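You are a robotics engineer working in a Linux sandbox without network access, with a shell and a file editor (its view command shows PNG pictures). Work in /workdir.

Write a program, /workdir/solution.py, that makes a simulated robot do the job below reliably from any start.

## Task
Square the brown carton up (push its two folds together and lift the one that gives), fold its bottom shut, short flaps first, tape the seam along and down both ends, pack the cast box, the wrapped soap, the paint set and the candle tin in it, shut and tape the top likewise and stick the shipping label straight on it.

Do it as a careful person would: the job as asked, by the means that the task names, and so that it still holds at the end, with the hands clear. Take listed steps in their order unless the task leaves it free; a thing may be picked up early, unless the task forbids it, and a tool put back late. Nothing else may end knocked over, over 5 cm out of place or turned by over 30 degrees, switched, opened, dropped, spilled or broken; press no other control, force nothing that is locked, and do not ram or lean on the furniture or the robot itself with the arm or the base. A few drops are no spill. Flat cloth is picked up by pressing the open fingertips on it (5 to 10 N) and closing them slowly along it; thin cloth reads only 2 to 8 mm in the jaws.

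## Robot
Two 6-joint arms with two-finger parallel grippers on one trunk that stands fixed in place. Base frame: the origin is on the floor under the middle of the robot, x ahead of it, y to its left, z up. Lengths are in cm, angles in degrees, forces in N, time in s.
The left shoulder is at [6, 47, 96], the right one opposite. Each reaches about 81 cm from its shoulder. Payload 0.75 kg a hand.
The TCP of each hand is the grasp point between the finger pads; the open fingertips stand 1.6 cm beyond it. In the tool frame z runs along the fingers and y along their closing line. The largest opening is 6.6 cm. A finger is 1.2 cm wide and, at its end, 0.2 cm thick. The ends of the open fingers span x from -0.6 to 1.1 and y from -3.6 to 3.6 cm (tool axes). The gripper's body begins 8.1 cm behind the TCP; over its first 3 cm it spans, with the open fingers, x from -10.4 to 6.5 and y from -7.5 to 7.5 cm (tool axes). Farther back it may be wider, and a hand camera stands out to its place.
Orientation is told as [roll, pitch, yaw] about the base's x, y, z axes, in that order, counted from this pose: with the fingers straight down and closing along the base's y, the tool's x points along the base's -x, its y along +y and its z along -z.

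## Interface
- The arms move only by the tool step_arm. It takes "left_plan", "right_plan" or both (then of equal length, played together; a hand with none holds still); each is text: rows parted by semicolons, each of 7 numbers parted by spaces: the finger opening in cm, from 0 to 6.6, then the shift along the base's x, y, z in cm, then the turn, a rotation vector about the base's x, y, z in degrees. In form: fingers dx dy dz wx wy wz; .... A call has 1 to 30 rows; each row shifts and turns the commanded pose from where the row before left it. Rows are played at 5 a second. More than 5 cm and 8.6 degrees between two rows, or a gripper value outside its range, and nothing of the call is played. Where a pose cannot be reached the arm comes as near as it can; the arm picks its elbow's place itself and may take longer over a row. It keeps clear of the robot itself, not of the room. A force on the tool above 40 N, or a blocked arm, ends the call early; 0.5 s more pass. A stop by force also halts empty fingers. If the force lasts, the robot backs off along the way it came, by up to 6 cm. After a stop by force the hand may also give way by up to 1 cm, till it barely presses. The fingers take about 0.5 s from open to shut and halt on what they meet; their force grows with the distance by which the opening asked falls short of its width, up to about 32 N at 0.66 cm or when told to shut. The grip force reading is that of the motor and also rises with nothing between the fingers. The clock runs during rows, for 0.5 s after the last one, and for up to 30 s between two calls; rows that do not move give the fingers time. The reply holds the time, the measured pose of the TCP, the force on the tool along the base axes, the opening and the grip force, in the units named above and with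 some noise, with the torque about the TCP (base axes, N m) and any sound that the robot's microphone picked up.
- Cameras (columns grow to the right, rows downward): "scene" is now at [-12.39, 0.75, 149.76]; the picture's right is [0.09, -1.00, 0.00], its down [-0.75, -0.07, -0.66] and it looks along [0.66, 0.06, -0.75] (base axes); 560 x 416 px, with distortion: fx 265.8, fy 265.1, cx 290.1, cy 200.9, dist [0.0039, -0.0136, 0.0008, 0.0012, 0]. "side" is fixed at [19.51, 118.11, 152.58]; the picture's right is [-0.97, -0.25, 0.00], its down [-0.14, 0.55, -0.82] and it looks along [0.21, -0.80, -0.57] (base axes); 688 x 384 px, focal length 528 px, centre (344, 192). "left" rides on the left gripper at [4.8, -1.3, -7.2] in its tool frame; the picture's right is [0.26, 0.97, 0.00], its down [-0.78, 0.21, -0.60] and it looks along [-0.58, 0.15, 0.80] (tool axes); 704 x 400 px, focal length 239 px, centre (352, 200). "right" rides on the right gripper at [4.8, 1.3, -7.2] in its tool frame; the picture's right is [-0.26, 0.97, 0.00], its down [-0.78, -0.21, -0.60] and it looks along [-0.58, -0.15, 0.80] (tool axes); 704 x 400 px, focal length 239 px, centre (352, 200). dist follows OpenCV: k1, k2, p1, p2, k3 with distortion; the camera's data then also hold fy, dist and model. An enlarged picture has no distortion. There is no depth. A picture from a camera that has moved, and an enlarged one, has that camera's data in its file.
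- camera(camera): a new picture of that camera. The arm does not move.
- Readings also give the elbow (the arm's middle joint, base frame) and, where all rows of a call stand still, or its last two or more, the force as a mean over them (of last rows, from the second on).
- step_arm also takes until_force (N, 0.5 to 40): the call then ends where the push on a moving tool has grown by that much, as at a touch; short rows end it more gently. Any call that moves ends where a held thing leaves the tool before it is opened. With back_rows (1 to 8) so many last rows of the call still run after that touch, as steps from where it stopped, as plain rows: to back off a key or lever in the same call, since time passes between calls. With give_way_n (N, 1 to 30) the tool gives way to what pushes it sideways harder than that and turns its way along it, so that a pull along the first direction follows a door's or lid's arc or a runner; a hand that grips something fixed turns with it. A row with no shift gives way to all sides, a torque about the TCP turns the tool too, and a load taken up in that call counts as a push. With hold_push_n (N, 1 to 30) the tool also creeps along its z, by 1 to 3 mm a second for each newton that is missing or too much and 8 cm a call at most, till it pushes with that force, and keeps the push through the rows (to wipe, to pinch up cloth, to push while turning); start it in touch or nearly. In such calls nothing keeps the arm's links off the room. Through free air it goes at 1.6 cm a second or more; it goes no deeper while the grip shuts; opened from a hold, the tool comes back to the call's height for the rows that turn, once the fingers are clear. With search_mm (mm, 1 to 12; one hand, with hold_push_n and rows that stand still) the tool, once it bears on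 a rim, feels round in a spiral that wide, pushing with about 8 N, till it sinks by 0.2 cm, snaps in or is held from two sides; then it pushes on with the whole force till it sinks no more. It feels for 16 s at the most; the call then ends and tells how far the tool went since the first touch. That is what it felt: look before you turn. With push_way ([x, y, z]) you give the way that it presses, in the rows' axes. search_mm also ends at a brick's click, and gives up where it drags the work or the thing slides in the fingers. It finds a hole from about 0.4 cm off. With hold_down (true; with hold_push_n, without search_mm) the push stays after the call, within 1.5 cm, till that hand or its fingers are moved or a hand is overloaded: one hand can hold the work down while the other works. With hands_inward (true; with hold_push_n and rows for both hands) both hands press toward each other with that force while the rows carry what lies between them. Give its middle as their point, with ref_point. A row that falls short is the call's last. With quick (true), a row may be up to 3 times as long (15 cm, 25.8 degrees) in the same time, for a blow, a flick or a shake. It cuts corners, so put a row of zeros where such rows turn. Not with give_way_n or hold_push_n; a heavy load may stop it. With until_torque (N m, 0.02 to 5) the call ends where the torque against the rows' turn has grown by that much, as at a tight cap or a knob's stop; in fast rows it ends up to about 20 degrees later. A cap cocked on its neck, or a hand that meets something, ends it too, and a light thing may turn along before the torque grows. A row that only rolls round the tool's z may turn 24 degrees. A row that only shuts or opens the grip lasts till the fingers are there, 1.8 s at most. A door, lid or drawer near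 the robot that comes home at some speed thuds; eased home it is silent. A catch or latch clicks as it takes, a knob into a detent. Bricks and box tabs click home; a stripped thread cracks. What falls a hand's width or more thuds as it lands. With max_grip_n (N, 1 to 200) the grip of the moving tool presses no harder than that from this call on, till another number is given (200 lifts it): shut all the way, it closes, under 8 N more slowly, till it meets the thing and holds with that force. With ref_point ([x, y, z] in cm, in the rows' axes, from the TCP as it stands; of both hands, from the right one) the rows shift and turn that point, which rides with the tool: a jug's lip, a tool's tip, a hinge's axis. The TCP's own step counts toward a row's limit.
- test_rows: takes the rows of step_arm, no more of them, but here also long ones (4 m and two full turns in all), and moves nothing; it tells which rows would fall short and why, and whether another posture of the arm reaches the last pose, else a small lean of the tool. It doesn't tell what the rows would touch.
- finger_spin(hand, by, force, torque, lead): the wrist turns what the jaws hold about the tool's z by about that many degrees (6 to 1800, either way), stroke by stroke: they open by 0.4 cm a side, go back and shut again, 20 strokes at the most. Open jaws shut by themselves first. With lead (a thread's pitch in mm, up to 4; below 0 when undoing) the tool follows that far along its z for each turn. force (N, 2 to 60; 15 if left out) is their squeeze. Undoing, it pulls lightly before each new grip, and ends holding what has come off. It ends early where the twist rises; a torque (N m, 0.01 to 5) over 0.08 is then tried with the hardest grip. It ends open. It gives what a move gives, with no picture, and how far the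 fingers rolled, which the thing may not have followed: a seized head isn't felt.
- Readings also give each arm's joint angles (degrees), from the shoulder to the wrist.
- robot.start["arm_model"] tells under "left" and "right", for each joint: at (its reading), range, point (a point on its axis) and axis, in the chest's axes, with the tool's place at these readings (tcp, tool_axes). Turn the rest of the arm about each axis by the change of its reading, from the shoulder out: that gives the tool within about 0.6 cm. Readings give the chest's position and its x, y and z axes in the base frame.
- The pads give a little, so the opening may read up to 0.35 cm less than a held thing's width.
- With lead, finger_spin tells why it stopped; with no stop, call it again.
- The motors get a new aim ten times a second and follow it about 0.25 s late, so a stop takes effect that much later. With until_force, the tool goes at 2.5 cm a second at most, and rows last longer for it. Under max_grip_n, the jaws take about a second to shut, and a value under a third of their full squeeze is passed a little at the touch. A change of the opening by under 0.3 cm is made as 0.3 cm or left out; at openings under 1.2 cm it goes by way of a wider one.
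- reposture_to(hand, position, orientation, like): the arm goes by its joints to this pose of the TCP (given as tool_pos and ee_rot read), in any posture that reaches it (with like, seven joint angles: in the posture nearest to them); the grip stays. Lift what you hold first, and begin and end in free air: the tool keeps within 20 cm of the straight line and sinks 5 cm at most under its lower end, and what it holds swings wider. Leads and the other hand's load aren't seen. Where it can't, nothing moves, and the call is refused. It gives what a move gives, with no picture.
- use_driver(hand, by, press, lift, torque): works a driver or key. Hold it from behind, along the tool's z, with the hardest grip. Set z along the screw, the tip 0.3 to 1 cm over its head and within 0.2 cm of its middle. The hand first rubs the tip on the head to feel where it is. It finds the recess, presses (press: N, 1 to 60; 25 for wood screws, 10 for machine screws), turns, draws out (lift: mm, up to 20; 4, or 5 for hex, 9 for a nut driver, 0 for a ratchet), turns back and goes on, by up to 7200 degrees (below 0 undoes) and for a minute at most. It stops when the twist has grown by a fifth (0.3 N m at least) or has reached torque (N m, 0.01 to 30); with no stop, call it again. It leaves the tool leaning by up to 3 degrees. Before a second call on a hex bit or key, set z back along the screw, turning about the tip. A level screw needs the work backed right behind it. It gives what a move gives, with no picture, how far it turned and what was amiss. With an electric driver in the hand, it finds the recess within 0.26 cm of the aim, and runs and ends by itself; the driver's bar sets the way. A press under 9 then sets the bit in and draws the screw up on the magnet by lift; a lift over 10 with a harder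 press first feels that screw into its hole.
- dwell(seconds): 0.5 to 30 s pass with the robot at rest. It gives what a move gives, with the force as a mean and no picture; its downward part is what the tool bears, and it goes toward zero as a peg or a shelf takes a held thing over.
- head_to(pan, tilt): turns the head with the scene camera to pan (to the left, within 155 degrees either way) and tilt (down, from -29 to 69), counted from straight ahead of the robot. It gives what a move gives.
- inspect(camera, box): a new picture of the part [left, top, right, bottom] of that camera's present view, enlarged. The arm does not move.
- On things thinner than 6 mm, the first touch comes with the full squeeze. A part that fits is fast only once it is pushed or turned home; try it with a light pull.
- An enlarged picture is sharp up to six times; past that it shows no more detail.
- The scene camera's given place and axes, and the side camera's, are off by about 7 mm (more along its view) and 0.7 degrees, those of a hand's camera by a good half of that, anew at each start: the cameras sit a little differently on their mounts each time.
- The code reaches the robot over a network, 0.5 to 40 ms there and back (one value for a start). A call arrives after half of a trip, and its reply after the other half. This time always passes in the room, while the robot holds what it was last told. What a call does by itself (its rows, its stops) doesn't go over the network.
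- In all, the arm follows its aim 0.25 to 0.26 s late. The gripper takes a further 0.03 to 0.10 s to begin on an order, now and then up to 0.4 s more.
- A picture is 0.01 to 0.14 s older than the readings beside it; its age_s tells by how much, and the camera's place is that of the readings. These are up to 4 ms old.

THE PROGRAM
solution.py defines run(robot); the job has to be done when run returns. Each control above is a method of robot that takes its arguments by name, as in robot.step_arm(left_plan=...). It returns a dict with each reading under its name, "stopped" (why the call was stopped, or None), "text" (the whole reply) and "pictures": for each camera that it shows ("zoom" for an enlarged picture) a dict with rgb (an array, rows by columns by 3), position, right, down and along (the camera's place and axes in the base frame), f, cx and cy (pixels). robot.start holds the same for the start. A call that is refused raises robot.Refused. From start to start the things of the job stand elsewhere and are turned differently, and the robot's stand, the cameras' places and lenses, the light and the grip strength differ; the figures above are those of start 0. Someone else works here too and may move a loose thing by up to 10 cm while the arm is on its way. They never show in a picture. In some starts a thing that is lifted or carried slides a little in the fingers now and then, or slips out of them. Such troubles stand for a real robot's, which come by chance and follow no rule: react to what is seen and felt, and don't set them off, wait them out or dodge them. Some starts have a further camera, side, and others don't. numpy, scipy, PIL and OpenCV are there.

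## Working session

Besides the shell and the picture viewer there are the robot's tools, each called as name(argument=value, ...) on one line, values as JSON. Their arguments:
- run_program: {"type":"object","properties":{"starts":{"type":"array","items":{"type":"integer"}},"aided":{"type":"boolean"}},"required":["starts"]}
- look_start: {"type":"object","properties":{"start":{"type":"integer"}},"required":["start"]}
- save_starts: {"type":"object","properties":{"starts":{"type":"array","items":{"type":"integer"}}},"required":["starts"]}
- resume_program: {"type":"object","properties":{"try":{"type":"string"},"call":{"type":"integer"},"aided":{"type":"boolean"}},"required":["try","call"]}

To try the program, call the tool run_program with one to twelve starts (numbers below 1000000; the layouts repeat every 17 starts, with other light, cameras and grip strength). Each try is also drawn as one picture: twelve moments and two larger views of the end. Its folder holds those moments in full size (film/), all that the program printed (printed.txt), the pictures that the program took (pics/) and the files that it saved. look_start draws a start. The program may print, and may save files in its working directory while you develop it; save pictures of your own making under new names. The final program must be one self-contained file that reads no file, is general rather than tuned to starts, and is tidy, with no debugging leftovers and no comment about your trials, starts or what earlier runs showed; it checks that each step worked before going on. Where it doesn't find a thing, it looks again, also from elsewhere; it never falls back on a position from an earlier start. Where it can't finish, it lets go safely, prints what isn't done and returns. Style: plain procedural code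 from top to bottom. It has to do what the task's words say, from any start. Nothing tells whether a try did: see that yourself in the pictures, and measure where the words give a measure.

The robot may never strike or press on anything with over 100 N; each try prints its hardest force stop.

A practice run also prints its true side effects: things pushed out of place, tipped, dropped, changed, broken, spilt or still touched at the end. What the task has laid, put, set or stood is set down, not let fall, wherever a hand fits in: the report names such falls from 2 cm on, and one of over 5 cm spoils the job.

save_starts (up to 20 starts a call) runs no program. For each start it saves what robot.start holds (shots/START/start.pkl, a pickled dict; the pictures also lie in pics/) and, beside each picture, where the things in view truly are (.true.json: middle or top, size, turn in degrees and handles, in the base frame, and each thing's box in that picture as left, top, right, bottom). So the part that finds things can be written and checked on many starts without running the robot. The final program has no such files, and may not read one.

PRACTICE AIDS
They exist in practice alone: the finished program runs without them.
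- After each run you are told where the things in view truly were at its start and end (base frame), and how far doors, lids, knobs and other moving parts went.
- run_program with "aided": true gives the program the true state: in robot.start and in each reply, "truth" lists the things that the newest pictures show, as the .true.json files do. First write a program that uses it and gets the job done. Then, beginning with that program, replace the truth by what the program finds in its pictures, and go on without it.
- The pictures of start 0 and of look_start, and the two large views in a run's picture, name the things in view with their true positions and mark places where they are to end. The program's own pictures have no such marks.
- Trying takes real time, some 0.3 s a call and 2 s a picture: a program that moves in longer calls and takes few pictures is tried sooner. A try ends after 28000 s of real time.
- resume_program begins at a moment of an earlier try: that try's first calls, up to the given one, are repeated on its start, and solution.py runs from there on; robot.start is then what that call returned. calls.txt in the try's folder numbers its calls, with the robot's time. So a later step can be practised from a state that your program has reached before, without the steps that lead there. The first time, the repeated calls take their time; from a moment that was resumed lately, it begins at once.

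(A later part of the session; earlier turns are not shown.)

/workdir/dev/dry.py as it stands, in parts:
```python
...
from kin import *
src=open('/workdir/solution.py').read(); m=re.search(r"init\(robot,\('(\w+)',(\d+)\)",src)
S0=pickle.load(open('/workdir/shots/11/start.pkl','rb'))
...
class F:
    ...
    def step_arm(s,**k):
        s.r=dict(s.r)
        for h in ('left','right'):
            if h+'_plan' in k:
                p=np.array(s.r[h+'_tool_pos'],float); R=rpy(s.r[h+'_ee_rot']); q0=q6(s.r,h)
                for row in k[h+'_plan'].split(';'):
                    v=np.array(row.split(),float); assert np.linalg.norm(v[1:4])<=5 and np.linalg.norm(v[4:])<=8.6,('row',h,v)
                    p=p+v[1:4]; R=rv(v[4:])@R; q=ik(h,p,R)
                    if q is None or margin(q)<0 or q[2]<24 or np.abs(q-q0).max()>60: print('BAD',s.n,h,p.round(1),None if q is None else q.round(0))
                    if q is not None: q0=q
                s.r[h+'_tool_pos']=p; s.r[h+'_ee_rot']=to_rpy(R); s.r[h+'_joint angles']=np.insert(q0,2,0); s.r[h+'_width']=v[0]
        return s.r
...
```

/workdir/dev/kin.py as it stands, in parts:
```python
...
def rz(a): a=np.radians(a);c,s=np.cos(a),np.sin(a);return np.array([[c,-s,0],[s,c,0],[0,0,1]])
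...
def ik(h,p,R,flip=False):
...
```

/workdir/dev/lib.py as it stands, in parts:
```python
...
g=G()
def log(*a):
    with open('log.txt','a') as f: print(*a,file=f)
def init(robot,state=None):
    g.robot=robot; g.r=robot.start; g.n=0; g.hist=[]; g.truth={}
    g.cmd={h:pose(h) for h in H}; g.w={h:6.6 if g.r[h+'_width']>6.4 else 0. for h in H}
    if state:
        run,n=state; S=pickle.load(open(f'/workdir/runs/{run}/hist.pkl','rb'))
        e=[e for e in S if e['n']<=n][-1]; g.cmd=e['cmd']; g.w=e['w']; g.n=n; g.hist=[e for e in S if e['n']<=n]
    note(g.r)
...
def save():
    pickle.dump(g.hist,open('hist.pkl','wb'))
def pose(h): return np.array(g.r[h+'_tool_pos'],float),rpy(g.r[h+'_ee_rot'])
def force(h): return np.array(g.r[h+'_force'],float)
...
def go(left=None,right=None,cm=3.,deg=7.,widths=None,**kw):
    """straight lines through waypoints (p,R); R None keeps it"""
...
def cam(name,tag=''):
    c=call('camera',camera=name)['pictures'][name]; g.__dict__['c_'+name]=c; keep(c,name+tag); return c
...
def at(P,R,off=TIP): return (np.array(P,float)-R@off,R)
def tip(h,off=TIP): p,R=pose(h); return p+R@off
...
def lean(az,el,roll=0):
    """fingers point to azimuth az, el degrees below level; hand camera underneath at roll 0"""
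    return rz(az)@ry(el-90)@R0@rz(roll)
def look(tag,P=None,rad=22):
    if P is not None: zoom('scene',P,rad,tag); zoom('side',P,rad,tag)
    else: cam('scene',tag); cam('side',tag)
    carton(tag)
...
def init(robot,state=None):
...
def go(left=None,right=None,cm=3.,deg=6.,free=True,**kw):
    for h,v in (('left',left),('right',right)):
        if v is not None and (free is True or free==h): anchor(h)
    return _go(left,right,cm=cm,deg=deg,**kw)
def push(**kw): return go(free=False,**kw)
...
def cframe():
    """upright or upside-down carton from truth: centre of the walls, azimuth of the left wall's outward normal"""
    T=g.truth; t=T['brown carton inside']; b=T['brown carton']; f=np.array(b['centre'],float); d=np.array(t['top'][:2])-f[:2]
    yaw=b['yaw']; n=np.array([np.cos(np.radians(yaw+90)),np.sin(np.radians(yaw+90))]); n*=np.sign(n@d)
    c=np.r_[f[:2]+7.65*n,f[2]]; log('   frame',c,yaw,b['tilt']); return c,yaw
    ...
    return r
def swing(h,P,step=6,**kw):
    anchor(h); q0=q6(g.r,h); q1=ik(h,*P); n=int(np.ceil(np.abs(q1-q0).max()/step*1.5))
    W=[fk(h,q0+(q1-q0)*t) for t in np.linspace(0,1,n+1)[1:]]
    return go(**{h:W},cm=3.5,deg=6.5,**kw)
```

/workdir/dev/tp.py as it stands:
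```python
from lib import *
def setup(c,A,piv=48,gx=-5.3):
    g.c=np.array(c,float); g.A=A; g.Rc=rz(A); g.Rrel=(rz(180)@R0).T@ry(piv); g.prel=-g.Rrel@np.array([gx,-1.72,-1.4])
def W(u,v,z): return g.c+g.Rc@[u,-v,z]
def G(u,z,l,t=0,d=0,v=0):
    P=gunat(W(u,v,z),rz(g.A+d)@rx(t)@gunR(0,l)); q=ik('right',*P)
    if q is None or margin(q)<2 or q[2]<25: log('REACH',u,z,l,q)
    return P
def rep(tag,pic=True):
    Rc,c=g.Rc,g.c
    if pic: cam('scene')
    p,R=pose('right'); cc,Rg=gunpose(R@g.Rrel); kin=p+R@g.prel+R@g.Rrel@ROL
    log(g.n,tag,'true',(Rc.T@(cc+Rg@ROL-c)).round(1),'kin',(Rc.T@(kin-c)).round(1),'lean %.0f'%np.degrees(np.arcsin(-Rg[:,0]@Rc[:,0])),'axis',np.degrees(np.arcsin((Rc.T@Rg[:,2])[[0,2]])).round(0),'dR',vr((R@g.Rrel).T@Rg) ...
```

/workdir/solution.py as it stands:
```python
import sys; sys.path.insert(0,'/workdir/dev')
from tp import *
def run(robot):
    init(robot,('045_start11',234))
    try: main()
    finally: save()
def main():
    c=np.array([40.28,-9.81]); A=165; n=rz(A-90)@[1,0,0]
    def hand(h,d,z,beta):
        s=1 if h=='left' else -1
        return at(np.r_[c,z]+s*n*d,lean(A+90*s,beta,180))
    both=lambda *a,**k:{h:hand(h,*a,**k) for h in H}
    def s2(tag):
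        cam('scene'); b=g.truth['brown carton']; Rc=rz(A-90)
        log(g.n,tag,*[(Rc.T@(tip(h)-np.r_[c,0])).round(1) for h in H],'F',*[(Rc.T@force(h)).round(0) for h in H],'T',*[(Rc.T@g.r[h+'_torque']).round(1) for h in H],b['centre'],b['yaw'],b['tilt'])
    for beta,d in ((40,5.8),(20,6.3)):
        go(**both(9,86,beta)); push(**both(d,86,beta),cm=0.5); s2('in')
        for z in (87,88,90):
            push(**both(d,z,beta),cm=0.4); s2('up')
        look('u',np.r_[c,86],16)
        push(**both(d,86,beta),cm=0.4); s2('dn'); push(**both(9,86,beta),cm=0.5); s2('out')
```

View /workdir/v/a.png

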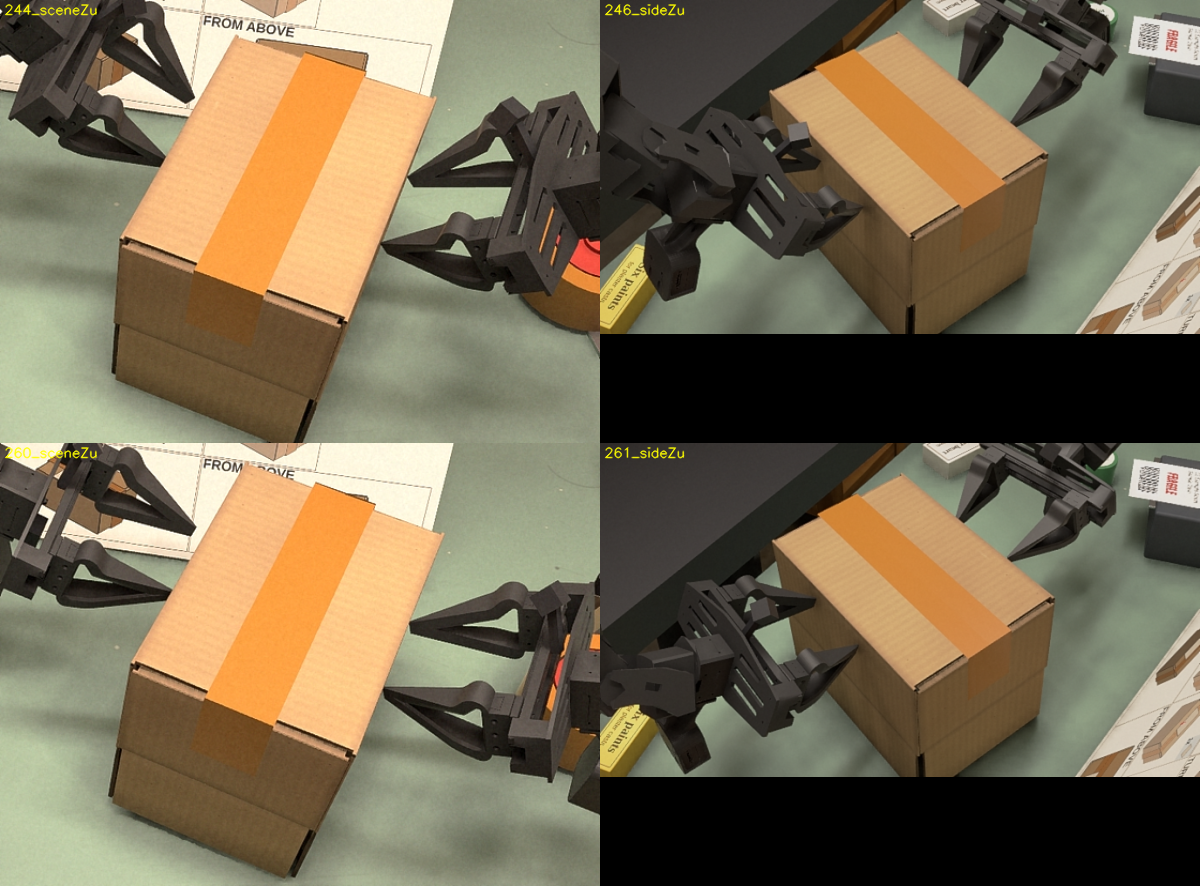

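```bash
cd /workdir
for r in 018 019; do echo "#### $r"; sed -n '3,$p' runs/${r}_*/solution.py; cat runs/${r}_*/log.txt | cut -c1-200; done; echo; cat runs/020*/log.txt | cut -c1-220
```

```text
#### 018
def run(robot):
    init(robot,('013_start11',42))
    try: main()
    finally: save()
def hands(C,Rc,d,el,z=1.5,x=0):
    return dict(left=at(C+Rc@[x,d,z],Rc@lean(-90,el)),right=at(C+Rc@[x,-d,z],Rc@lean(90,el)))
def main():
    C=np.array([37.6,9.5,81.85]); Rc=rz(1)
    go(**hands(C+[0,0,4],Rc,16,35),widths=dict(left=3.5,right=3.5))
    go(**hands(C,Rc,13,35),cm=1); st('a',full=True); cam('scene'); carton()
    go(**hands(C,Rc,11.8,35),cm=0.5); st('b')
    for d in (11.3,10.9,10.5):
        push(**hands(C,Rc,d,35),cm=0.3); st('d%.1f'%d); carton()
    push(**hands(C+[0,0,8],Rc,d,35),cm=1); st('lift'); look('l',C+[0,0,8])
    C2=np.array([42,0,92.])
    push(**hands(C2,rz(0),d,0),cm=1,deg=3); st('mv'); cam('scene'); carton()
    for t in (45,90):
        push(**hands(C2,ry(t),d,0),cm=1,deg=4); st('t%d'%t,full=True); look('t',C2)
    C3=np.array([42,0,86.2]); push(**hands(C3,ry(90),d,0),cm=0.7); st('dn'); cam('scene'); carton()
    push(**hands(C3,ry(90),15,0),cm=0.7); st('off'); look('e',C3)
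 44 a        l tip [37.4 22.4 83.3] err [ 0.  -0.1 -0.1] F [-5.  2.  3.] w 3.5 rerr [-0.2 -0.1 -0. ] T [-0.08  0.04 -0.13] q [  13.   22.  128.   81.   54. -143.]
 44 a        r tip [37.9 -3.4 83.4] err [0.1 0.1 0. ] F [-4. -4.  3.] w 3.5 rerr [-0.1 -0.2 -0. ] T [0.08 0.07 0.09] q [  39.   32.  105.   89.   40. -125.]
 45          kbf=-0 lbf=1 rbf=0 ftf=0 ktf=0 ltf=-0 rtf=0 kw=90 lw=90 rw=90 | body ([37.6, 9.4, 74.2], -89.0, 0)
 46 b        l tip [37.4 21.2 83.3] err [-0. -0. -0.] F [-4.  3.  2.] w 3.5
 46 b        r tip [37.8 -2.3 83.3] err [ 0.  0. -0.] F [-4. -4.  3.] w 3.5
 47 d11.3    l tip [37.4 20.8 83.3] err [ 0.  0. -0.] F [-4.  1.  3.] w 3.5
 47 d11.3    r tip [37.8 -1.8 83.3] err [-0.  -0.  -0.1] F [-4. -5.  3.] w 3.5
 47          kbf=-0 lbf=1 rbf=0 ftf=0 ktf=0 ltf=-0 rtf=0 kw=90 lw=90 rw=90 | body ([37.6, 9.4, 74.2], -89.0, 0)
 48 d10.9    l tip [37.6 20.7 83.1] err [ 0.2  0.3 -0.2] F [-4.  6.  1.] w 3.5
 48 d10.9    r tip [38.  -1.7 83. ] err [ 0.2 -0.3 -0.3] F [-5. -9.  2.] w 3.5
 48          kbf=-0 lbf=1 rbf=0 ftf=0 ktf=0 ltf=-0 rtf=0 kw=90 lw=90 rw=90 | body ([37.6, 9.5, 74.2], -89.0, 0)
 49 d10.5    l tip [37.8 20.7 83. ] err [ 0.3  0.7 -0.3] F [-4. 12.  3.] w 3.5
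 49 d10.5    r tip [38.2 -1.7 82.8] err [ 0.4 -0.7 -0.6] F [ -5. -14.   2.] w 3.5
 49          kbf=-0 lbf=1 rbf=0 ftf=0 ktf=0 ltf=-0 rtf=0 kw=92 lw=88 rw=88 | body ([37.6, 9.8, 74.2], -90.0, 0)
 50 lift     l tip [37.7 20.  91.1] err [ 0.3 -0.  -0.2] F [-0.  1. -4.] w 3.5
 50 lift     r tip [38.  -0.9 90.5] err [ 0.2  0.1 -0.8] F [-1. -1. -4.] w 3.5
 53 l        kbf=-0 lbf=1 rbf=-0 ftf=0 ktf=0 ltf=-0 rtf=0 kw=98 lw=82 rw=82 | body ([38.1, 12.2, 74.2], -86.0, 0)
 54 mv       l tip [42.2 10.4 92.9] err [ 0.2 -0.1 -0.5] F [-4.  1.  2.] w 3.5
 54 mv       r tip [ 42.3 -10.3  93.4] err [ 0.3  0.2 -0.1] F [2. 1. 2.] w 3.5
 55          kbf=-0 lbf=1 rbf=-0 ftf=0 ktf=0 ltf=-0 rtf=0 kw=107 lw=73 rw=73 | body ([38.1, 12.2, 74.2], -86.0, 0)
 56 t45      l tip [43.5 10.4 93. ] err [ 0.4 -0.1 -0. ] F [-4.  1.  6.] w 3.46 rerr [ 0.8 -0.9  1. ] T [ 0.27 -0.07  0.08] q [  22.   35.  108.  108.   76. -100.]
 56 t45      r tip [ 43.4 -10.3  93.1] err [0.3 0.2 0. ] F [-4. -3.  3.] w 3.5 rerr [-0.4  0.2 -1.5] T [-0.04 -0.06  0.04] q [  22.   34.  108.  109.   76. -100.]
 58 t        kbf=-0 lbf=1 rbf=-0 ftf=0 ktf=3 ltf=0 rtf=0 kw=109 lw=71 rw=71 | body ([37.6, 12.4, 74.2], -84.0, 0)
 59 t90      l tip [43.8 10.5 91.7] err [ 0.3 -0.  -0.3] F [-6.  2.  3.] w 3.5 rerr [ 1.7 -0.2  0.5] T [ 0.01 -0.01  0.01] q [ 22.  37. 106. 107.  76. -55.]
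 59 t90      r tip [ 43.9 -10.3  92.1] err [0.3 0.2 0.2] F [-6. -1.  3.] w 3.5 rerr [-1.6  0.3 -1.2] T [ 0.01  0.02 -0.02] q [ 22.  36. 107. 108.  75. -55.]
 61 t        kbf=-0 lbf=1 rbf=-0 ftf=0 ktf=2 ltf=2 rtf=0 kw=120 lw=60 rw=60 | body ([36.1, 13.0, 74.2], -79.0, 0)
 62 dn       l tip [43.7 10.5 85.8] err [ 0.2  0.  -0.3] F [-4.  1.  4.] w 3.5
 62 dn       r tip [ 43.6 -10.4  86.1] err [ 0.1  0.1 -0. ] F [-5. -2.  4.] w 3.5
 63          kbf=-0 lbf=1 rbf=-0 ftf=0 ktf=2 ltf=2 rtf=0 kw=144 lw=36 rw=36 | body ([36.1, 13.2, 74.2], -78.0, 0)
 64 off      l tip [43.5 14.9 85.5] err [ 0.  -0.1 -0.7] F [ 5. -2. -5.] w 3.5
 64 off      r tip [ 43.6 -14.8  85.8] err [ 0.1  0.2 -0.4] F [ 5.  2. -5.] w 3.5
 66 e        lbf=1 rbf=-0 ftf=0 ktf=2 ltf=2 rtf=0 kw=139 lw=41 rw=41 | body ([36.1, 13.4, 74.2], -78.0, 0)
#### 019
def run(robot):
    init(robot,('013_start11',42))
    try: main()
    finally: save()
def hands(P,a,el,d=11.15):
    R=lean(a,el); return dict(left=at(P+rz(a)@[0,d,0],R),right=at(P+rz(a)@[0,-d,0],R))
def main():
    C=np.array([37.6,9.3,81.85]); a=1
    P=C+rz(a)@[-9.0,0,0.8]; back=-lean(a,42)[:,2]
    go(left=([30,32,102],None),right=([30,-12,102],None),widths=dict(left=3.5,right=3.5))
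    go(**hands(P+back*6+[0,0,10],a,42)); go(**hands(P+back*6,a,42)); st('a',full=True)
    go(**hands(P,a,42),cm=1); st('b'); look('in',C)
    play({h:[g.cmd[h]]*2 for h in H},dict(left=0,right=0),max_grip_n=6); st('grip'); log(g.r['left_gripper_force'],g.r['right_gripper_force']); cam('scene'); carton()
    E=C+rz(a)@[12.2,0,-7.85]
    for T in (30,60,90):
        W=[hands(E+rz(a)@(ry(t)@rz(-a)@(P-E))+[-t/90*18,-t/90*8,t/90*2],a,42+48*t/90) for t in range(T-25,T+1,5)]
        push(**{h:[w[h] for w in W] for h in H},cm=1,deg=3); st('t%d'%T); look('t',C+[4,-4,5])
    P=np.array([42,-5,74+24.4-3.0])
    push(**hands(P+[0,0,2],0,90),cm=1); st('mv',full=True); cam('scene'); carton()
    push(**hands(P,0,90),cm=0.5); st('dn'); cam('scene'); carton()
    play({h:[g.cmd[h]]*2 for h in H},dict(left=3,right=3),max_grip_n=200)
    go(**hands(P+[0,0,6],0,90),cm=1); look('e',P-[0,0,9])
 45 a        l tip [24.  20.6 86.8] err [0.  0.3 0.1] F [-1. -1.  2.] w 3.5 rerr [0.6 0.3 1.1] T [ 0.09 -0.05  0.12] q [ 86.   6. 137. -62.  57. 132.]
 45 a        r tip [24.5 -2.5 86.7] err [ 0.1 -0.4  0.1] F [1. 3. 3.] w 3.5 rerr [-0.5  0.1 -1. ] T [-0.15 -0.01 -0.07] q [ 87.  30.  95. -55.  65. 116.]
 46 b        l tip [28.3 20.2 82.6] err [-0.1 -0.1 -0. ] F [-2.  3.  3.] w 3.5
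 46 b        r tip [28.7 -1.9 82.6] err [-0.1  0.1 -0.1] F [-2. -6.  2.] w 3.5
 49 in       fbf=0 kbf=-0 lbf=1 rbf=0 ktf=0 ltf=-0 rtf=0 kw=90 lw=90 rw=90 | body ([37.7, 9.4, 74.2], -89.0, 0)
 50 grip     l tip [28.4 19.8 82.6] err [-0.  -0.4 -0. ] F [-0.  1.  2.] w 0.35
 50 grip     r tip [28.7 -1.6 82.6] err [-0.1  0.4 -0. ] F [-1.  0.  2.] w 0.35
7.4 7.6
 51          fbf=0 kbf=-0 lbf=-2 rbf=-2 ftf=0 ktf=0 ltf=-0 rtf=0 kw=91 lw=89 rw=89 | body ([37.5, 9.7, 74.2], -89.0, 0)
 52 t30      l tip [29.6 17.6 92.4] err [ 0.  -0.2 -0.4] F [ 1.  1. -4.] w 0.32
 52 t30      r tip [29.9 -4.3 92. ] err [-0.   0.3 -0.7] F [ 0. -1. -5.] w 0.32
 54 t        fbf=0 kbf=-0 lbf=1 rbf=2 ktf=0 ltf=-0 rtf=0 kw=90 lw=90 rw=90 | body ([35.9, 7.1, 81.6], -88.0, 17)
 55 t60      l tip [34.6 15.2 97.5] err [ 0.1 -0.1 -0.5] F [-4.  6. -3.] w 0.35
 55 t60      r tip [35.  -6.8 97.8] err [ 0.1  0.2 -0.3] F [ -5. -10.  -4.] w 0.32
 57 t        fbf=0 kbf=-0 lbf=3 rbf=4 ktf=0 ltf=-0 rtf=0 kw=92 lw=88 rw=88 | body ([37.8, 4.5, 85.7], -88.0, 34)
 58 t90      l tip [40.4 12.7 96.4] err [ 0.1 -0.1 -0.8] F [-7.  8. -3.] w 0.38
 58 t90      r tip [40.9 -9.3 96.9] err [ 0.2  0.2 -0.3] F [ -7. -11.  -5.] w 0.35
 60 t        fbf=0 kbf=-0 lbf=3 rbf=4 ktf=0 ltf=-0 rtf=0 kw=93 lw=87 rw=87 | body ([40.2, 1.9, 84.4], -88.0, 50)
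 61 mv       l tip [42.3  6.  96.4] err [ 0.3 -0.1 -1. ] F [-8. 12. -4.] w 0.38 rerr [0.1 0.6 1. ] T [-0.01 -0.11 -0.01] q [ 48.  45.  35.   0. 100.  49.]
 61 mv       r tip [ 42.  -16.   96.5] err [ 0.1  0.1 -0.9] F [9. 5. 2.] w 0.32 rerr [-0.5  1.6 -1.7] T [-0.18  0.16  0.01] q [40. 26. 69.  1. 87. 42.]
 62          fbf=0 kbf=-0 lbf=2 rbf=4 ktf=0 ltf=-0 rtf=0 kw=92 lw=88 rw=88 | body ([41.6, -4.7, 84.3], -90.0, 51)
 63 dn       l tip [41.8  5.9 94.7] err [-0.1 -0.2 -0.8] F [ 7. -8.  7.] w 0.38
 63 dn       r tip [ 42.  -16.1  94.9] err [ 0.   0.  -0.5] F [ 1. -0.  2.] w 0.35
 64          fbf=0 kbf=-0 lbf=2 rbf=4 ltf=0 rtf=0 kw=93 lw=87 rw=87 | body ([41.9, -4.8, 82.7], -89.0, 48)
   ?? no ik left [ 42.25   6.15 103.  ]
   ! 66  ['left hand out of reach, approached as far as the arm can: row 7 (row 7: the arm is stretched; short by 1.2 cm and 0.0 degrees)']
 68 e        fbf=0 kbf=-0 lbf=1 rbf=1 ltf=0 rtf=0 kw=93 lw=87 rw=87 | body ([41.7, -4.7, 82.4], -89.0, 43)

 46 b        l tip [28.2 20.1 83.7] err [ 0.  -0.1  0. ] F [-2.  3.  3.] w 3.5
 46 b        r tip [28.5 -2.  83.6] err [-0.1  0.  -0.1] F [-1. -6.  2.] w 3.5
 49 t        l tip [35.1 11.1 96.8] err [ 0.3 -0.  -0.7] F [-9.  9. -3.] w 0.35 rerr [1.5 0.2 1.3] T [ 0.08 -0.08 -0.07] q [ 41.  43.  46.  24. 116.  50.]
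 49 t        r tip [ 35.5 -10.9  97.3] err [ 0.3  0.1 -0.2] F [-10. -11.  -4.] w 0.32 rerr [-1.2  0.1 -2. ] T [-0.07 -0.26  0.05] q [ 41.  45.  41.  24. 119.  49.]
 50          fbf=0 kbf=-0 lbf=3 rbf=4 ltf=-0 rtf=0 kw=92 lw=88 rw=88 | body ([26.7, 0.2, 87.5], -88.0, 87)
 51 dn       l tip [34.9 11.2 95.2] err [ 0.1  0.1 -0.1] F [ 5. -1. 16.] w 0.38
 51 dn       r tip [ 35.3 -10.9  95.8] err [0.1 0.1 0.5] F [11.  5. 12.] w 0.32
 51          fbf=0 kbf=-0 lbf=4 rbf=3 ltf=-0 rtf=0 kw=93 lw=87 rw=87 | body ([26.0, 0.4, 86.3], -89.0, 90)
 56 e        fbf=0 kbf=-1 lbf=1 rbf=1 ltf=-0 rtf=0 kw=93 lw=87 rw=87 | body ([26.2, 0.6, 86.4], -89.0, 90)
   frame [33.85  0.73 86.4 ] -89.0 90
 57 pre      l tip [ 30.2  35.  107.4] err [-0.1  0.   1. ] F [ 2. -3.  3.] w 2.97 rerr [-1.  -1.1  0. ] T [0.04 0.17 0.03] q [ 35. -29. 114. -11.  77.  36.]
 57 pre      r tip [ 26.2   0.7 103.9] err [-0.   0.1  0.4] F [ -4. -11.  -5.] w 3.01 rerr [-2.9 -1.3  0.7] T [ 0.11 -0.03  0.03] q [ 68.  42.  27.  -2. 114. 155.]
 59 g        r tip [26.2  0.2 94.9] err [ 0.  -0.4 -0.6] F [ 4. 11.  1.] w 0.24
 60          fbf=1 kbf=-1 lbf=1 rbf=1 ftf=1 rtf=0 kw=92 lw=88 rw=88 | body ([25.9, 0.6, 86.4], -91.0, 90)
 61 yaw      r tip [ 36.9 -15.7  95.7] err [-0.1 -0.3  0.1] F [-6. -4. -2.] w 0.24 rerr [-0.5  2.  -1. ] T [ 0.01 -0.1   0.02] q [45. 19. 81.  1. 82. 60.]
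 61          fbf=-2 kbf=-1 lbf=1 rbf=1 ftf=1 rtf=0 kw=93 lw=87 rw=87 | body ([36.2, -15.4, 87.2], -19.0, 91)
 65 y        fbf=-1 kbf=-1 lbf=1 rbf=1 ftf=1 rtf=0 kw=93 lw=87 rw=87 | body ([35.7, -15.4, 86.4], -20.0, 90)
   frame [38.32 -8.21 86.4 ] -20.0 90
```

```bash
cd /workdir; cat > solution.py <<'E'
import sys; sys.path.insert(0,'/workdir/dev')
from tp import *
def run(robot):
    init(robot,('045_start11',234))
    try: main()
    finally: save()
def main():
    c=np.array([40.28,-9.81]); A=165; Rc=rz(A)
    def s2(tag):
        cam('scene'); b=g.truth['brown carton']
        log(g.n,tag,*[(Rc.T@(tip(h)-np.r_[c,0])).round(1) for h in H],'F',*[(Rc.T@force(h)).round(0) for h in H],b['centre'],b['yaw'],b['tilt'])
    def trial(both,tag):
        go(**both(-3,100)); go(**both(-2,86),cm=2); push(**both(1.2,86),cm=0.5); s2(tag)
        for z in (88,90):
            push(**both(1.2,z),cm=0.5); s2('up')
        look('u',np.r_[c,86],20)
        push(**both(1.2,86),cm=0.5); push(**both(-2,86),cm=0.5); go(**both(-3,100)); s2('out')
    go(left=(pose('left')[0]+[0,3,14],None),right=(pose('right')[0]+[0,-3,14],None))
    def flat(d,z):
        return {h:at(np.r_[c,z]+Rc@[0,-s*(7.85-d),0],lean(A+90*s,45,180)) for h,s in (('left',1),('right',-1))}
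    g.w=dict(left=0,right=0); trial(flat,'closed'); g.w=dict(left=6.6,right=6.6)
    cam('scene'); c,yaw=cframe(); c=c[:2]; A=yaw+180; Rc=rz(A)
    def vee(d,z):
        k=3.3+d
        return {h:at(np.r_[c,z]+Rc@[s*(11.3-k*0.707),-s*(7.85-k*0.707),0],lean(A+45+90*s,35,180)) for h,s in (('left',1),('right',-1))}
    swing('left',vee(-3,100)['left']); swing('right',vee(-3,100)['right'])
    trial(vee,'vee')
E
python3 dev/dry.py
```

```text
BAD 0 left [30.3  1.8 99.9] [  62.    5.  113.   -3.    7. -176.]
BAD 0 left [31.1  1.5 93.9] [  62.   12.  115. -111.    2.  -68.]
BAD 0 left [31.1  1.2 98.5] [  62.    8.  113.  -23.    4. -156.]
dry ok
```

```bash
cd /workdir; sed -i 's/lean(A+45+90\*s,35,180)/lean(A+45+90*s,15 if s>0 else 30,180 if s<0 else 0)/' solution.py; python3 dev/dry.py
```

```text
BAD 0 left [ 31.1   1.6 101. ] [  62.    7.  123. -175.   25.  176.]
BAD 0 left [30.9  1.6 98.1] [  62.   10.  124. -176.   28.  177.]
BAD 0 left [30.9  1.5 95.6] [  62.   14.  125. -176.   32.  177.]
BAD 0 left [30.9  1.4 93.8] [  62.   16.  125. -177.   35.  178.]
BAD 0 left [30.9  1.3 92. ] [  62.   19.  125. -177.   38.  178.]
BAD 0 left [30.9  1.3 90.2] [  62.   22.  125. -177.   41.  178.]
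BAD 0 left [31.1  1.  88.8] [  62.   26.  125. -177.   44.  178.]
BAD 0 left [31.2  0.6 87.3] [  62.   29.  124. -177.   46.  179.]
BAD 0 left [31.2  0.6 85.4] [  62.   32.  123. -177.   49.  179.]
BAD 0 left [31.6  0.3 85.4] [  62.   33.  122. -177.   48.  179.]
BAD 0 left [32.  -0.  85.4] [  62.   33.  121. -177.   48.  179.]
BAD 0 left [32.3 -0.4 85.4] [  62.   33.  120. -177.   47.  179.]
BAD 0 left [32.5 -0.8 85.4] [  62.   34.  119. -177.   46.  179.]
BAD 0 left [32.7 -1.2 85.4] [  62.   34.  118. -177.   46.  179.]
BAD 0 left [32.9 -1.6 85.4] [  62.   35.  117. -177.   45.  179.]
BAD 0 left [33.2 -2.  85.4] [  62.   35.  115. -177.   44.  179.]
BAD 0 left [33.1 -1.9 86.4] [  62.   33.  116. -177.   44.  179.]
BAD 0 left [33.  -1.8 87.4] [  62.   32.  117. -177.   43.  179.]
BAD 0 left [33.  -1.8 87.9] [  62.   31.  117. -177.   42.  179.]
BAD 0 left [33.  -1.7 88.4] [  62.   30.  117. -177.   42.  178.]
BAD 0 left [33.  -1.7 88.9] [  62.   29.  117. -177.   41.  178.]
BAD 0 left [33.  -1.7 89.4] [  62.   29.  117. -177.   40.  178.]
BAD 0 left [33.  -1.7 89.9] [  62.   28.  117. -177.   39.  178.]
BAD 0 left [33.  -1.7 90.4] [  62.   27.  117. -177.   39.  178.]
BAD 0 left [33.  -1.7 89.2] [  62.   29.  117. -177.   39.  178.]
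BAD 0 left [33.  -1.7 88. ] [  62.   30.  117. -177.   40.  178.]
BAD 0 left [33.1 -1.9 87.8] [  62.   31.  116. -177.   41.  178.]
BAD 0 left [33.2 -2.  87.4] [  62.   32.  116. -177.   42.  178.]
BAD 0 left [33.2 -2.  86.9] [  62.   33.  116. -177.   42.  179.]
BAD 0 left [33.2 -2.  86.4] [  62.   33.  116. -177.   43.  179.]
BAD 0 left [33.2 -2.  85.9] [  62.   34.  116. -177.   44.  179.]
BAD 0 left [33.2 -2.  85.4] [  62.   35.  115. -177.   44.  179.]
BAD 0 left [32.7 -1.6 85.9] [  62.   34.  117. -177.   45.  179.]
BAD 0 left [32.3 -1.1 86.4] [  62.   33.  119. -177.   46.  179.]
BAD 0 left [32.  -0.8 86.4] [  62.   32.  120. -177.   46.  179.]
BAD 0 left [31.8 -0.4 86.4] [  62.   32.  121. -177.   47.  179.]
BAD 0 left [31.6  0.  86.4] [  62.   31.  122. -177.   48.  179.]
BAD 0 left [31.3  0.4 86.4] [  62.   31.  123. -177.   48.  179.]
BAD 0 left [31.1  0.8 86.4] [  62.   31.  124. -177.   49.  179.]
BAD 0 left [31.2  1.1 89.2] [  62.   25.  125. -177.   45.  179.]
BAD 0 left [31.3  1.4 92.1] [  62.   20.  125. -177.   40.  178.]
BAD 0 left [31.3  1.4 95.2] [  62.   15.  125. -177.   36.  178.]
BAD 0 left [31.3  1.4 98.4] [  62.   11.  124. -176.   31.  177.]
BAD 0 left [ 31.3   1.6 101.3] [  62.    7.  123. -175.   25.  176.]
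dry ok
```

```bash
cd /workdir; cat >> dev/kin.py <<'E'
def ikn(h,p,R,q0):
    """the wrist branch nearest to q0"""
    a=ik(h,p,R)
    if a is None: return None
    b=ik(h,p,R,True); return a if np.abs(a-q0)[3:].sum()<=np.abs(b-q0)[3:].sum() else b
E
sed -i 's/def swing(h,P,step=6,\*\*kw):/def swing(h,P,step=6,flip=False,**kw):/; s/q1=ik(h,\*P); n=int/q1=ik(h,*P,flip); n=int/' dev/lib.py; sed -i 's/q=ik(h,p,R)$/q=ikn(h,p,R,q0)/' dev/dry.py; sed -i "s/swing('left',vee(-3,100)\['left'\])/swing('left',vee(-3,100)['left'],flip=True)/" solution.py; python3 dev/dry.py | tail -5
```

```text
BAD 0 left [37.1  0.8 97.6] [ 57.  14. 108.  48.  -3.  -8.]
dry ok
```

resume_program(try="045_start11", call=234, aided=true)

```text
start 11: the program ran to its end; ended at 380 s after 34 calls; force stops 0; side effects: none; picture: runs/047_start11/film.png
truly, at the start (base frame, cm): brown carton middle [36.7, 6.3, 74.2], turned -86.0 degrees; cast box middle [25.5, 25.1, 75.5], turned -113.0 degrees; brown carton inside top [32.5, 6.0, 81.8], turned -86.0 degrees; wrapped soap middle [35.7, 46.4, 75.3], turned -97.0 degrees; paint set middle [23.5, -31.2, 75.6], turned -77.0 degrees; candle tin middle [42.9, 34.3, 75.8], turned 36.0 degrees; shipping label middle [55.2, 29.6, 81.5], turned -72.0 degrees; brown carton back bottom flap middle [29.2, -9.3, 75.1], turned to 0.0 degrees (shut 90.0, open 0.0); brown carton front bottom flap middle [28.1, 5.6, 74.2], turned to 0.0 degrees (shut 90.0, open 0.0); brown carton left bottom flap middle [28.2, 9.2, 74.8], turned to 0.0 degrees (shut 90.0, open 0.0); brown carton back wall middle [37.8, -8.6, 75.1], turned to 178.0 degrees (shut 90.0, open 0.0); brown carton left wall middle [36.4, 9.8, 74.8], turned to 2.0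 degrees (shut 90.0, open 0.0); brown carton right bottom flap middle [29.9, -12.8, 74.4], turned to -0.0 degrees (shut 90.0, open 0.0); brown carton right wall middle [38.1, -12.2, 74.4], turned to 2.0 degrees (shut 90.0, open 0.0); label feeder middle [57.6, 30.4, 77.7], turned -72.0 degrees; brown carton left top flap middle [44.6, 10.5, 74.8], turned to 0.0 degrees (shut 90.0, open 0.0)
truly, at the end (base frame, cm): brown carton middle [37.8, -17.0, 86.4], turned -17.0 degrees; cast box middle [25.5, 27.2, 75.5], turned -107.0 degrees; brown carton inside top [40.1, -9.7, 90.6], turned -17.0 degrees; wrapped soap middle [35.7, 46.4, 75.3], turned -97.0 degrees; paint set middle [23.5, -31.2, 75.6], turned -77.0 degrees; candle tin middle [42.9, 34.3, 75.8], turned 36.0 degrees; shipping label middle [55.2, 29.6, 81.5], turned -72.0 degrees; brown carton right bottom flap middle [47.2, -11.9, 89.9], turned to 103.9 degrees (shut 90.0, open 0.0); brown carton left bottom flap middle [32.9, -7.5, 89.9], turned to 104.4 degrees (shut 90.0, open 0.0); brown carton front bottom flap middle [38.9, -13.4, 91.1], turned to 91.2 degrees (shut 90.0, open 0.0); brown carton back bottom flap middle [41.2, -6.0, 91.1], turned to 91.2 degrees (shut 90.0, open 0.0); brown carton right wall middle [50.8, -12.9, 86.4], turned to 89.8 degrees (shut 90.0, open 0.0); brown carton left wall middle [29.4, -6.4, 86.4], turned to 89.8 degrees (shut 90.0, open 0.0); brown carton back wall middle [42.4, -2.3, 86.4], turned to 90.2 degrees (shut 90.0, open 0.0); brown carton right top flap middle [50.8, -13.0, 78.2], turned to 0.0 degrees (shut 90.0, open 0.0); brown carton left top flap middle [29.4, -6.4, 78.2], turned to -0.0 degrees (shut 90.0, open 0.0)
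truly, parts that move: brown carton back bottom flap turns from 90 (shut) to 0 (open) degrees: 0 at the start, 0 to 91.2 on the way, 91.2 at the end; brown carton front bottom flap turns from 90 (shut) to 0 (open) degrees: 0 at the start, 0 to 91.2 on the way, 91.2 at the end; brown carton left bottom flap turns from 90 (shut) to 0 (open) degrees: 0 at the start, 0 to 104.8 on the way, 104.4 at the end; brown carton back wall turns from 90 (shut) to 0 (open) degrees: 178 at the start, 90.2 to 178 on the way, 90.2 at the end; brown carton left wall turns from 90 (shut) to 0 (open) degrees: 2 at the start, 2 to 89.8 on the way, 89.8 at the end; brown carton right bottom flap turns from 90 (shut) to 0 (open) degrees: -0 at the start, -0 to 105 on the way, 103.9 at the end; brown carton right wall turns from 90 (shut) to 0 (open) degrees: 2 at the start, 2 to 89.8 on the way, 89.8 at the end; brown carton left top flap turns from 90 (shut) to 0 (open) degrees: 0 at the start, 0 to 0 on the way, -0 at the end
```

```bash
cd /workdir; ./show 2 600 Z
```

```text
runs/047_start11
239 closed [-0.4 -8.3 84.8] [-0.2  7.5 85.6] F [  8. -15.   2.] [ 4. 17.  1.] [38.2, -16.9, 86.4] -16.0 90
241 up [-0.6 -8.5 85.8] [-0.1  7.4 87.2] F [  1. -13.  -4.] [ 2. 12. -4.] [38.2, -16.7, 86.5] -16.0 90
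243 up [-0.8 -8.6 87.8] [-0.2  7.3 89.2] F [  0. -13.  -4.] [ 1. 13. -4.] [38.2, -16.7, 86.6] -16.0 91
246 u        fbf=91 kbf=91 lbf=105 rbf=104 ftf=1 ktf=0 kw=90 lw=90 rw=90 | body ([38.2, -16.7, 86.6], -16.0, 91)
250 out [ -0.6 -10.6 100.4] [ -0.3  10.7 100.2] F [ 1. -0. -4.] [-0. -1. -4.] [37.8, -17.0, 86.4] -17.0 90
   frame [40.04 -9.68 86.4 ] -17.0 90
   ! 253  ["left hand out of reach, approached as far as the arm can: row 8 (row 8: the arm can't take that pose from this posture; short by 0.4 cm and 3.0 degrees)"]
   ! 255  ["left hand out of reach, approached as far as the arm can: row 1 (row 1: the arm can't take that pose from this posture; short by 0.8 cm and 5.0 degrees)"]
   ! 256  ["left hand out of reach, approached as far as the arm can: row 1 (row 1: the arm can't take that pose from this posture; short by 2.6 cm and 5.0 degrees)"]
258 vee [ 2.6 -6.9 99.7] [-9.1  5.2 97. ] F [ 5. -4. -0.] [-10.  -5.  -1.] [37.8, -17.0, 86.4] -17.0 90
260 up [  2.6  -6.9 100.4] [-9.4  4.9 99. ] F [ 0. -1. -4.] [ 1.  1. -3.] [37.8, -17.0, 86.4] -17.0 90
262 up [  2.6  -6.8 102.4] [ -9.5   4.8 100.9] F [ 1.  0. -4.] [-0.  0. -3.] [37.8, -17.0, 86.4] -17.0 90
264 u        fbf=91 kbf=91 lbf=104 rbf=104 ktf=0 rtf=0 kw=90 lw=90 rw=90 | body ([37.8, -17.0, 86.4], -17.0, 90)
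268 out [ 11.   -7.6 100.4] [-11.1   7.4  99.3] F [-5.  5. -1.] [ 1.  1. -3.] [37.8, -17.0, 86.4] -17.0 90
268 380.0 s camera
12:16
```

View /workdir/v/a.png

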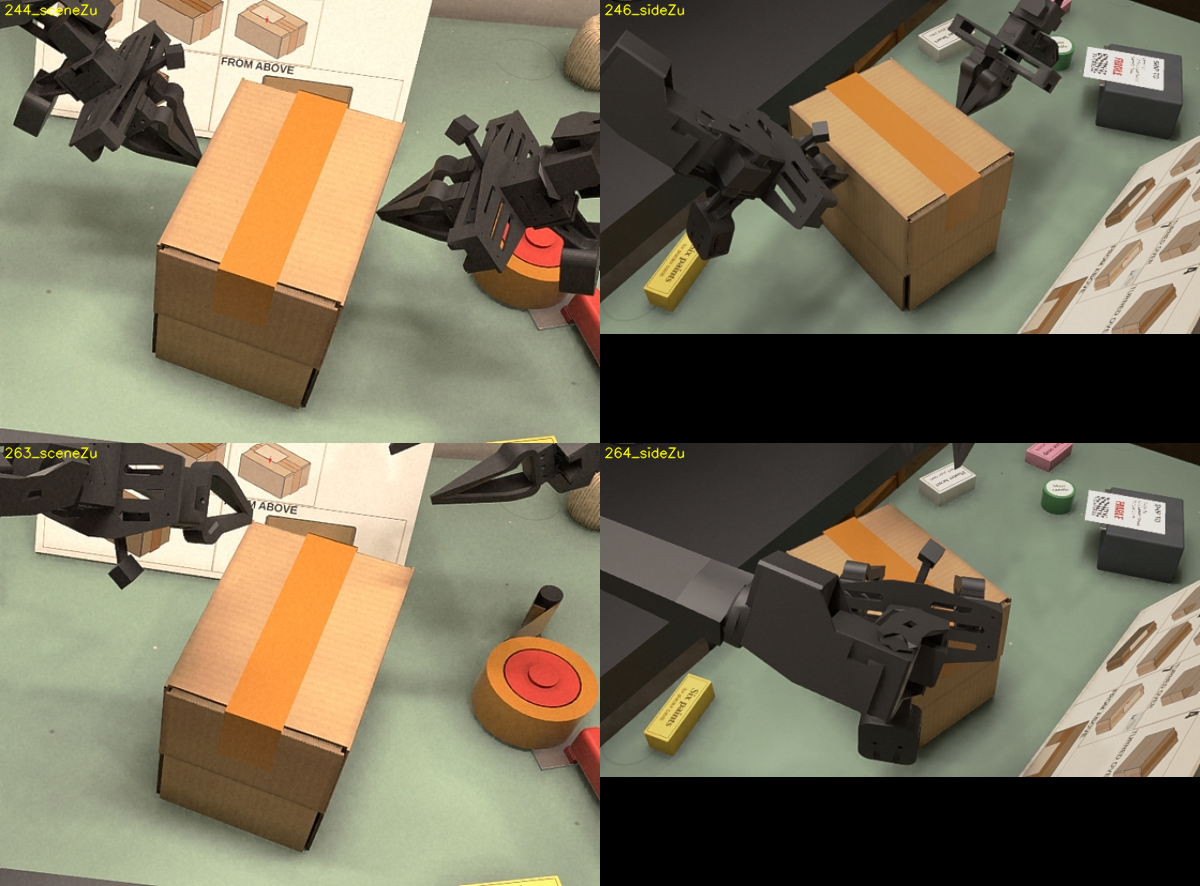

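```bash
cd /workdir
python3 - <<'E'
s=open('/workdir/solution.py').read()
s=s.replace("g.w=dict(left=0,right=0); trial(flat,'closed'); ","").replace("lean(A+45+90*s,15 if s>0 else 30,180 if s<0 else 0)","lean(A+45+90*s,58 if s>0 else 45,0)").replace(",flip=True","")
open('/workdir/solution.py','w').write(s)
E
python3 dev/dry.py | tail -5
```

```text
dry ok
```

resume_program(try="045_start11", call=234, aided=true)

```text
start 11: the program ran to its end; ended at 373 s after 20 calls; force stops 0; side effects: none; picture: runs/048_start11/film.png
truly, at the start (base frame, cm): brown carton middle [36.7, 6.3, 74.2], turned -86.0 degrees; cast box middle [25.5, 25.1, 75.5], turned -113.0 degrees; brown carton inside top [32.5, 6.0, 81.8], turned -86.0 degrees; wrapped soap middle [35.7, 46.4, 75.3], turned -97.0 degrees; paint set middle [23.5, -31.2, 75.6], turned -77.0 degrees; candle tin middle [42.9, 34.3, 75.8], turned 36.0 degrees; shipping label middle [55.2, 29.6, 81.5], turned -72.0 degrees; brown carton back bottom flap middle [29.2, -9.3, 75.1], turned to 0.0 degrees (shut 90.0, open 0.0); brown carton front bottom flap middle [28.1, 5.6, 74.2], turned to 0.0 degrees (shut 90.0, open 0.0); brown carton left bottom flap middle [28.2, 9.2, 74.8], turned to 0.0 degrees (shut 90.0, open 0.0); brown carton back wall middle [37.8, -8.6, 75.1], turned to 178.0 degrees (shut 90.0, open 0.0); brown carton left wall middle [36.4, 9.8, 74.8], turned to 2.0 degrees (shut 90.0, open 0.0); brown carton right bottom flap middle [29.9, -12.8, 74.4], turned to -0.0 degrees (shut 90.0, open 0.0); brown carton right wall middle [38.1, -12.2, 74.4], turned to 2.0 degrees (shut 90.0, open 0.0); label feeder middle [57.6, 30.4, 77.7], turned -72.0 degrees; brown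 carton left top flap middle [44.6, 10.5, 74.8], turned to 0.0 degrees (shut 90.0, open 0.0)
truly, at the end (base frame, cm): brown carton middle [38.5, -17.2, 86.4], turned -14.0 degrees; cast box middle [25.5, 27.2, 75.5], turned -107.0 degrees; brown carton inside top [40.4, -9.7, 90.6], turned -14.0 degrees; wrapped soap middle [35.7, 46.4, 75.3], turned -97.0 degrees; paint set middle [23.5, -31.2, 75.6], turned -77.0 degrees; candle tin middle [42.9, 34.3, 75.8], turned 36.0 degrees; shipping label middle [55.2, 29.6, 81.5], turned -72.0 degrees; brown carton right bottom flap middle [47.7, -11.6, 89.9], turned to 104.1 degrees (shut 90.0, open 0.0); brown carton left bottom flap middle [33.1, -7.9, 89.9], turned to 104.6 degrees (shut 90.0, open 0.0); brown carton back bottom flap middle [41.4, -6.0, 91.1], turned to 91.2 degrees (shut 90.0, open 0.0); brown carton front bottom flap middle [39.4, -13.5, 91.1], turned to 91.2 degrees (shut 90.0, open 0.0); brown carton right wall middle [51.2, -12.5, 86.4], turned to 89.7 degrees (shut 90.0, open 0.0); brown carton left wall middle [29.6, -6.9, 86.4], turned to 89.7 degrees (shut 90.0, open 0.0); brown carton back wall middle [42.3, -2.3, 86.4], turned to 90.3 degrees (shut 90.0, open 0.0); brown carton right top flap middle [51.2, -12.5, 78.2], turned to 0.0 degrees (shut 90.0, open 0.0); brown carton left top flap middle [29.6, -6.9, 78.2], turned to -0.0 degrees (shut 90.0, open 0.0)
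truly, parts that move: brown carton back bottom flap turns from 90 (shut) to 0 (open) degrees: 0 at the start, 0 to 91.2 on the way, 91.2 at the end; brown carton front bottom flap turns from 90 (shut) to 0 (open) degrees: 0 at the start, 0 to 91.2 on the way, 91.2 at the end; brown carton left bottom flap turns from 90 (shut) to 0 (open) degrees: 0 at the start, 0 to 104.8 on the way, 104.6 at the end; brown carton back wall turns from 90 (shut) to 0 (open) degrees: 178 at the start, 90.2 to 178 on the way, 90.3 at the end; brown carton left wall turns from 90 (shut) to 0 (open) degrees: 2 at the start, 2 to 89.8 on the way, 89.7 at the end; brown carton right bottom flap turns from 90 (shut) to 0 (open) degrees: -0 at the start, -0 to 105 on the way, 104.1 at the end; brown carton right wall turns from 90 (shut) to 0 (open) degrees: 2 at the start, 2 to 89.8 on the way, 89.7 at the end; brown carton left top flap turns from 90 (shut) to 0 (open) degrees: 0 at the start, 0 to 0 on the way, -0 at the end
```

```bash
cd /workdir; ./show 2 600 Z
```

```text
runs/048_start11
   frame [40.28 -9.81 86.4 ] -15.0 90
243 vee [ 9.1 -4.9 86.1] [-9.4  6.2 86.2] F [ 21. -17.   6.] [-19.   4.   1.] [38.9, -17.8, 86.4] -13.0 90
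245 up [ 9.  -5.1 86.6] [-9.4  6.  87.8] F [10. -7. -5.] [-9.  6. -4.] [39.1, -17.7, 87.8] -13.0 93
247 up [ 8.9 -5.1 88.6] [-9.5  5.9 89.8] F [10. -8. -5.] [-9.  8. -2.] [39.1, -17.7, 89.8] -13.0 93
250 u        fbf=91 kbf=91 lbf=105 rbf=104 ltf=-0 rtf=0 kw=90 lw=90 rw=90 | body ([39.1, -17.7, 89.8], -13.0, 93)
254 out [ 10.5  -7.4 100.2] [-11.5   7.6  99.2] F [ 0. -0. -4.] [ 1.  0. -3.] [38.5, -17.2, 86.4] -14.0 90
254 372.8 s camera
12:17
```

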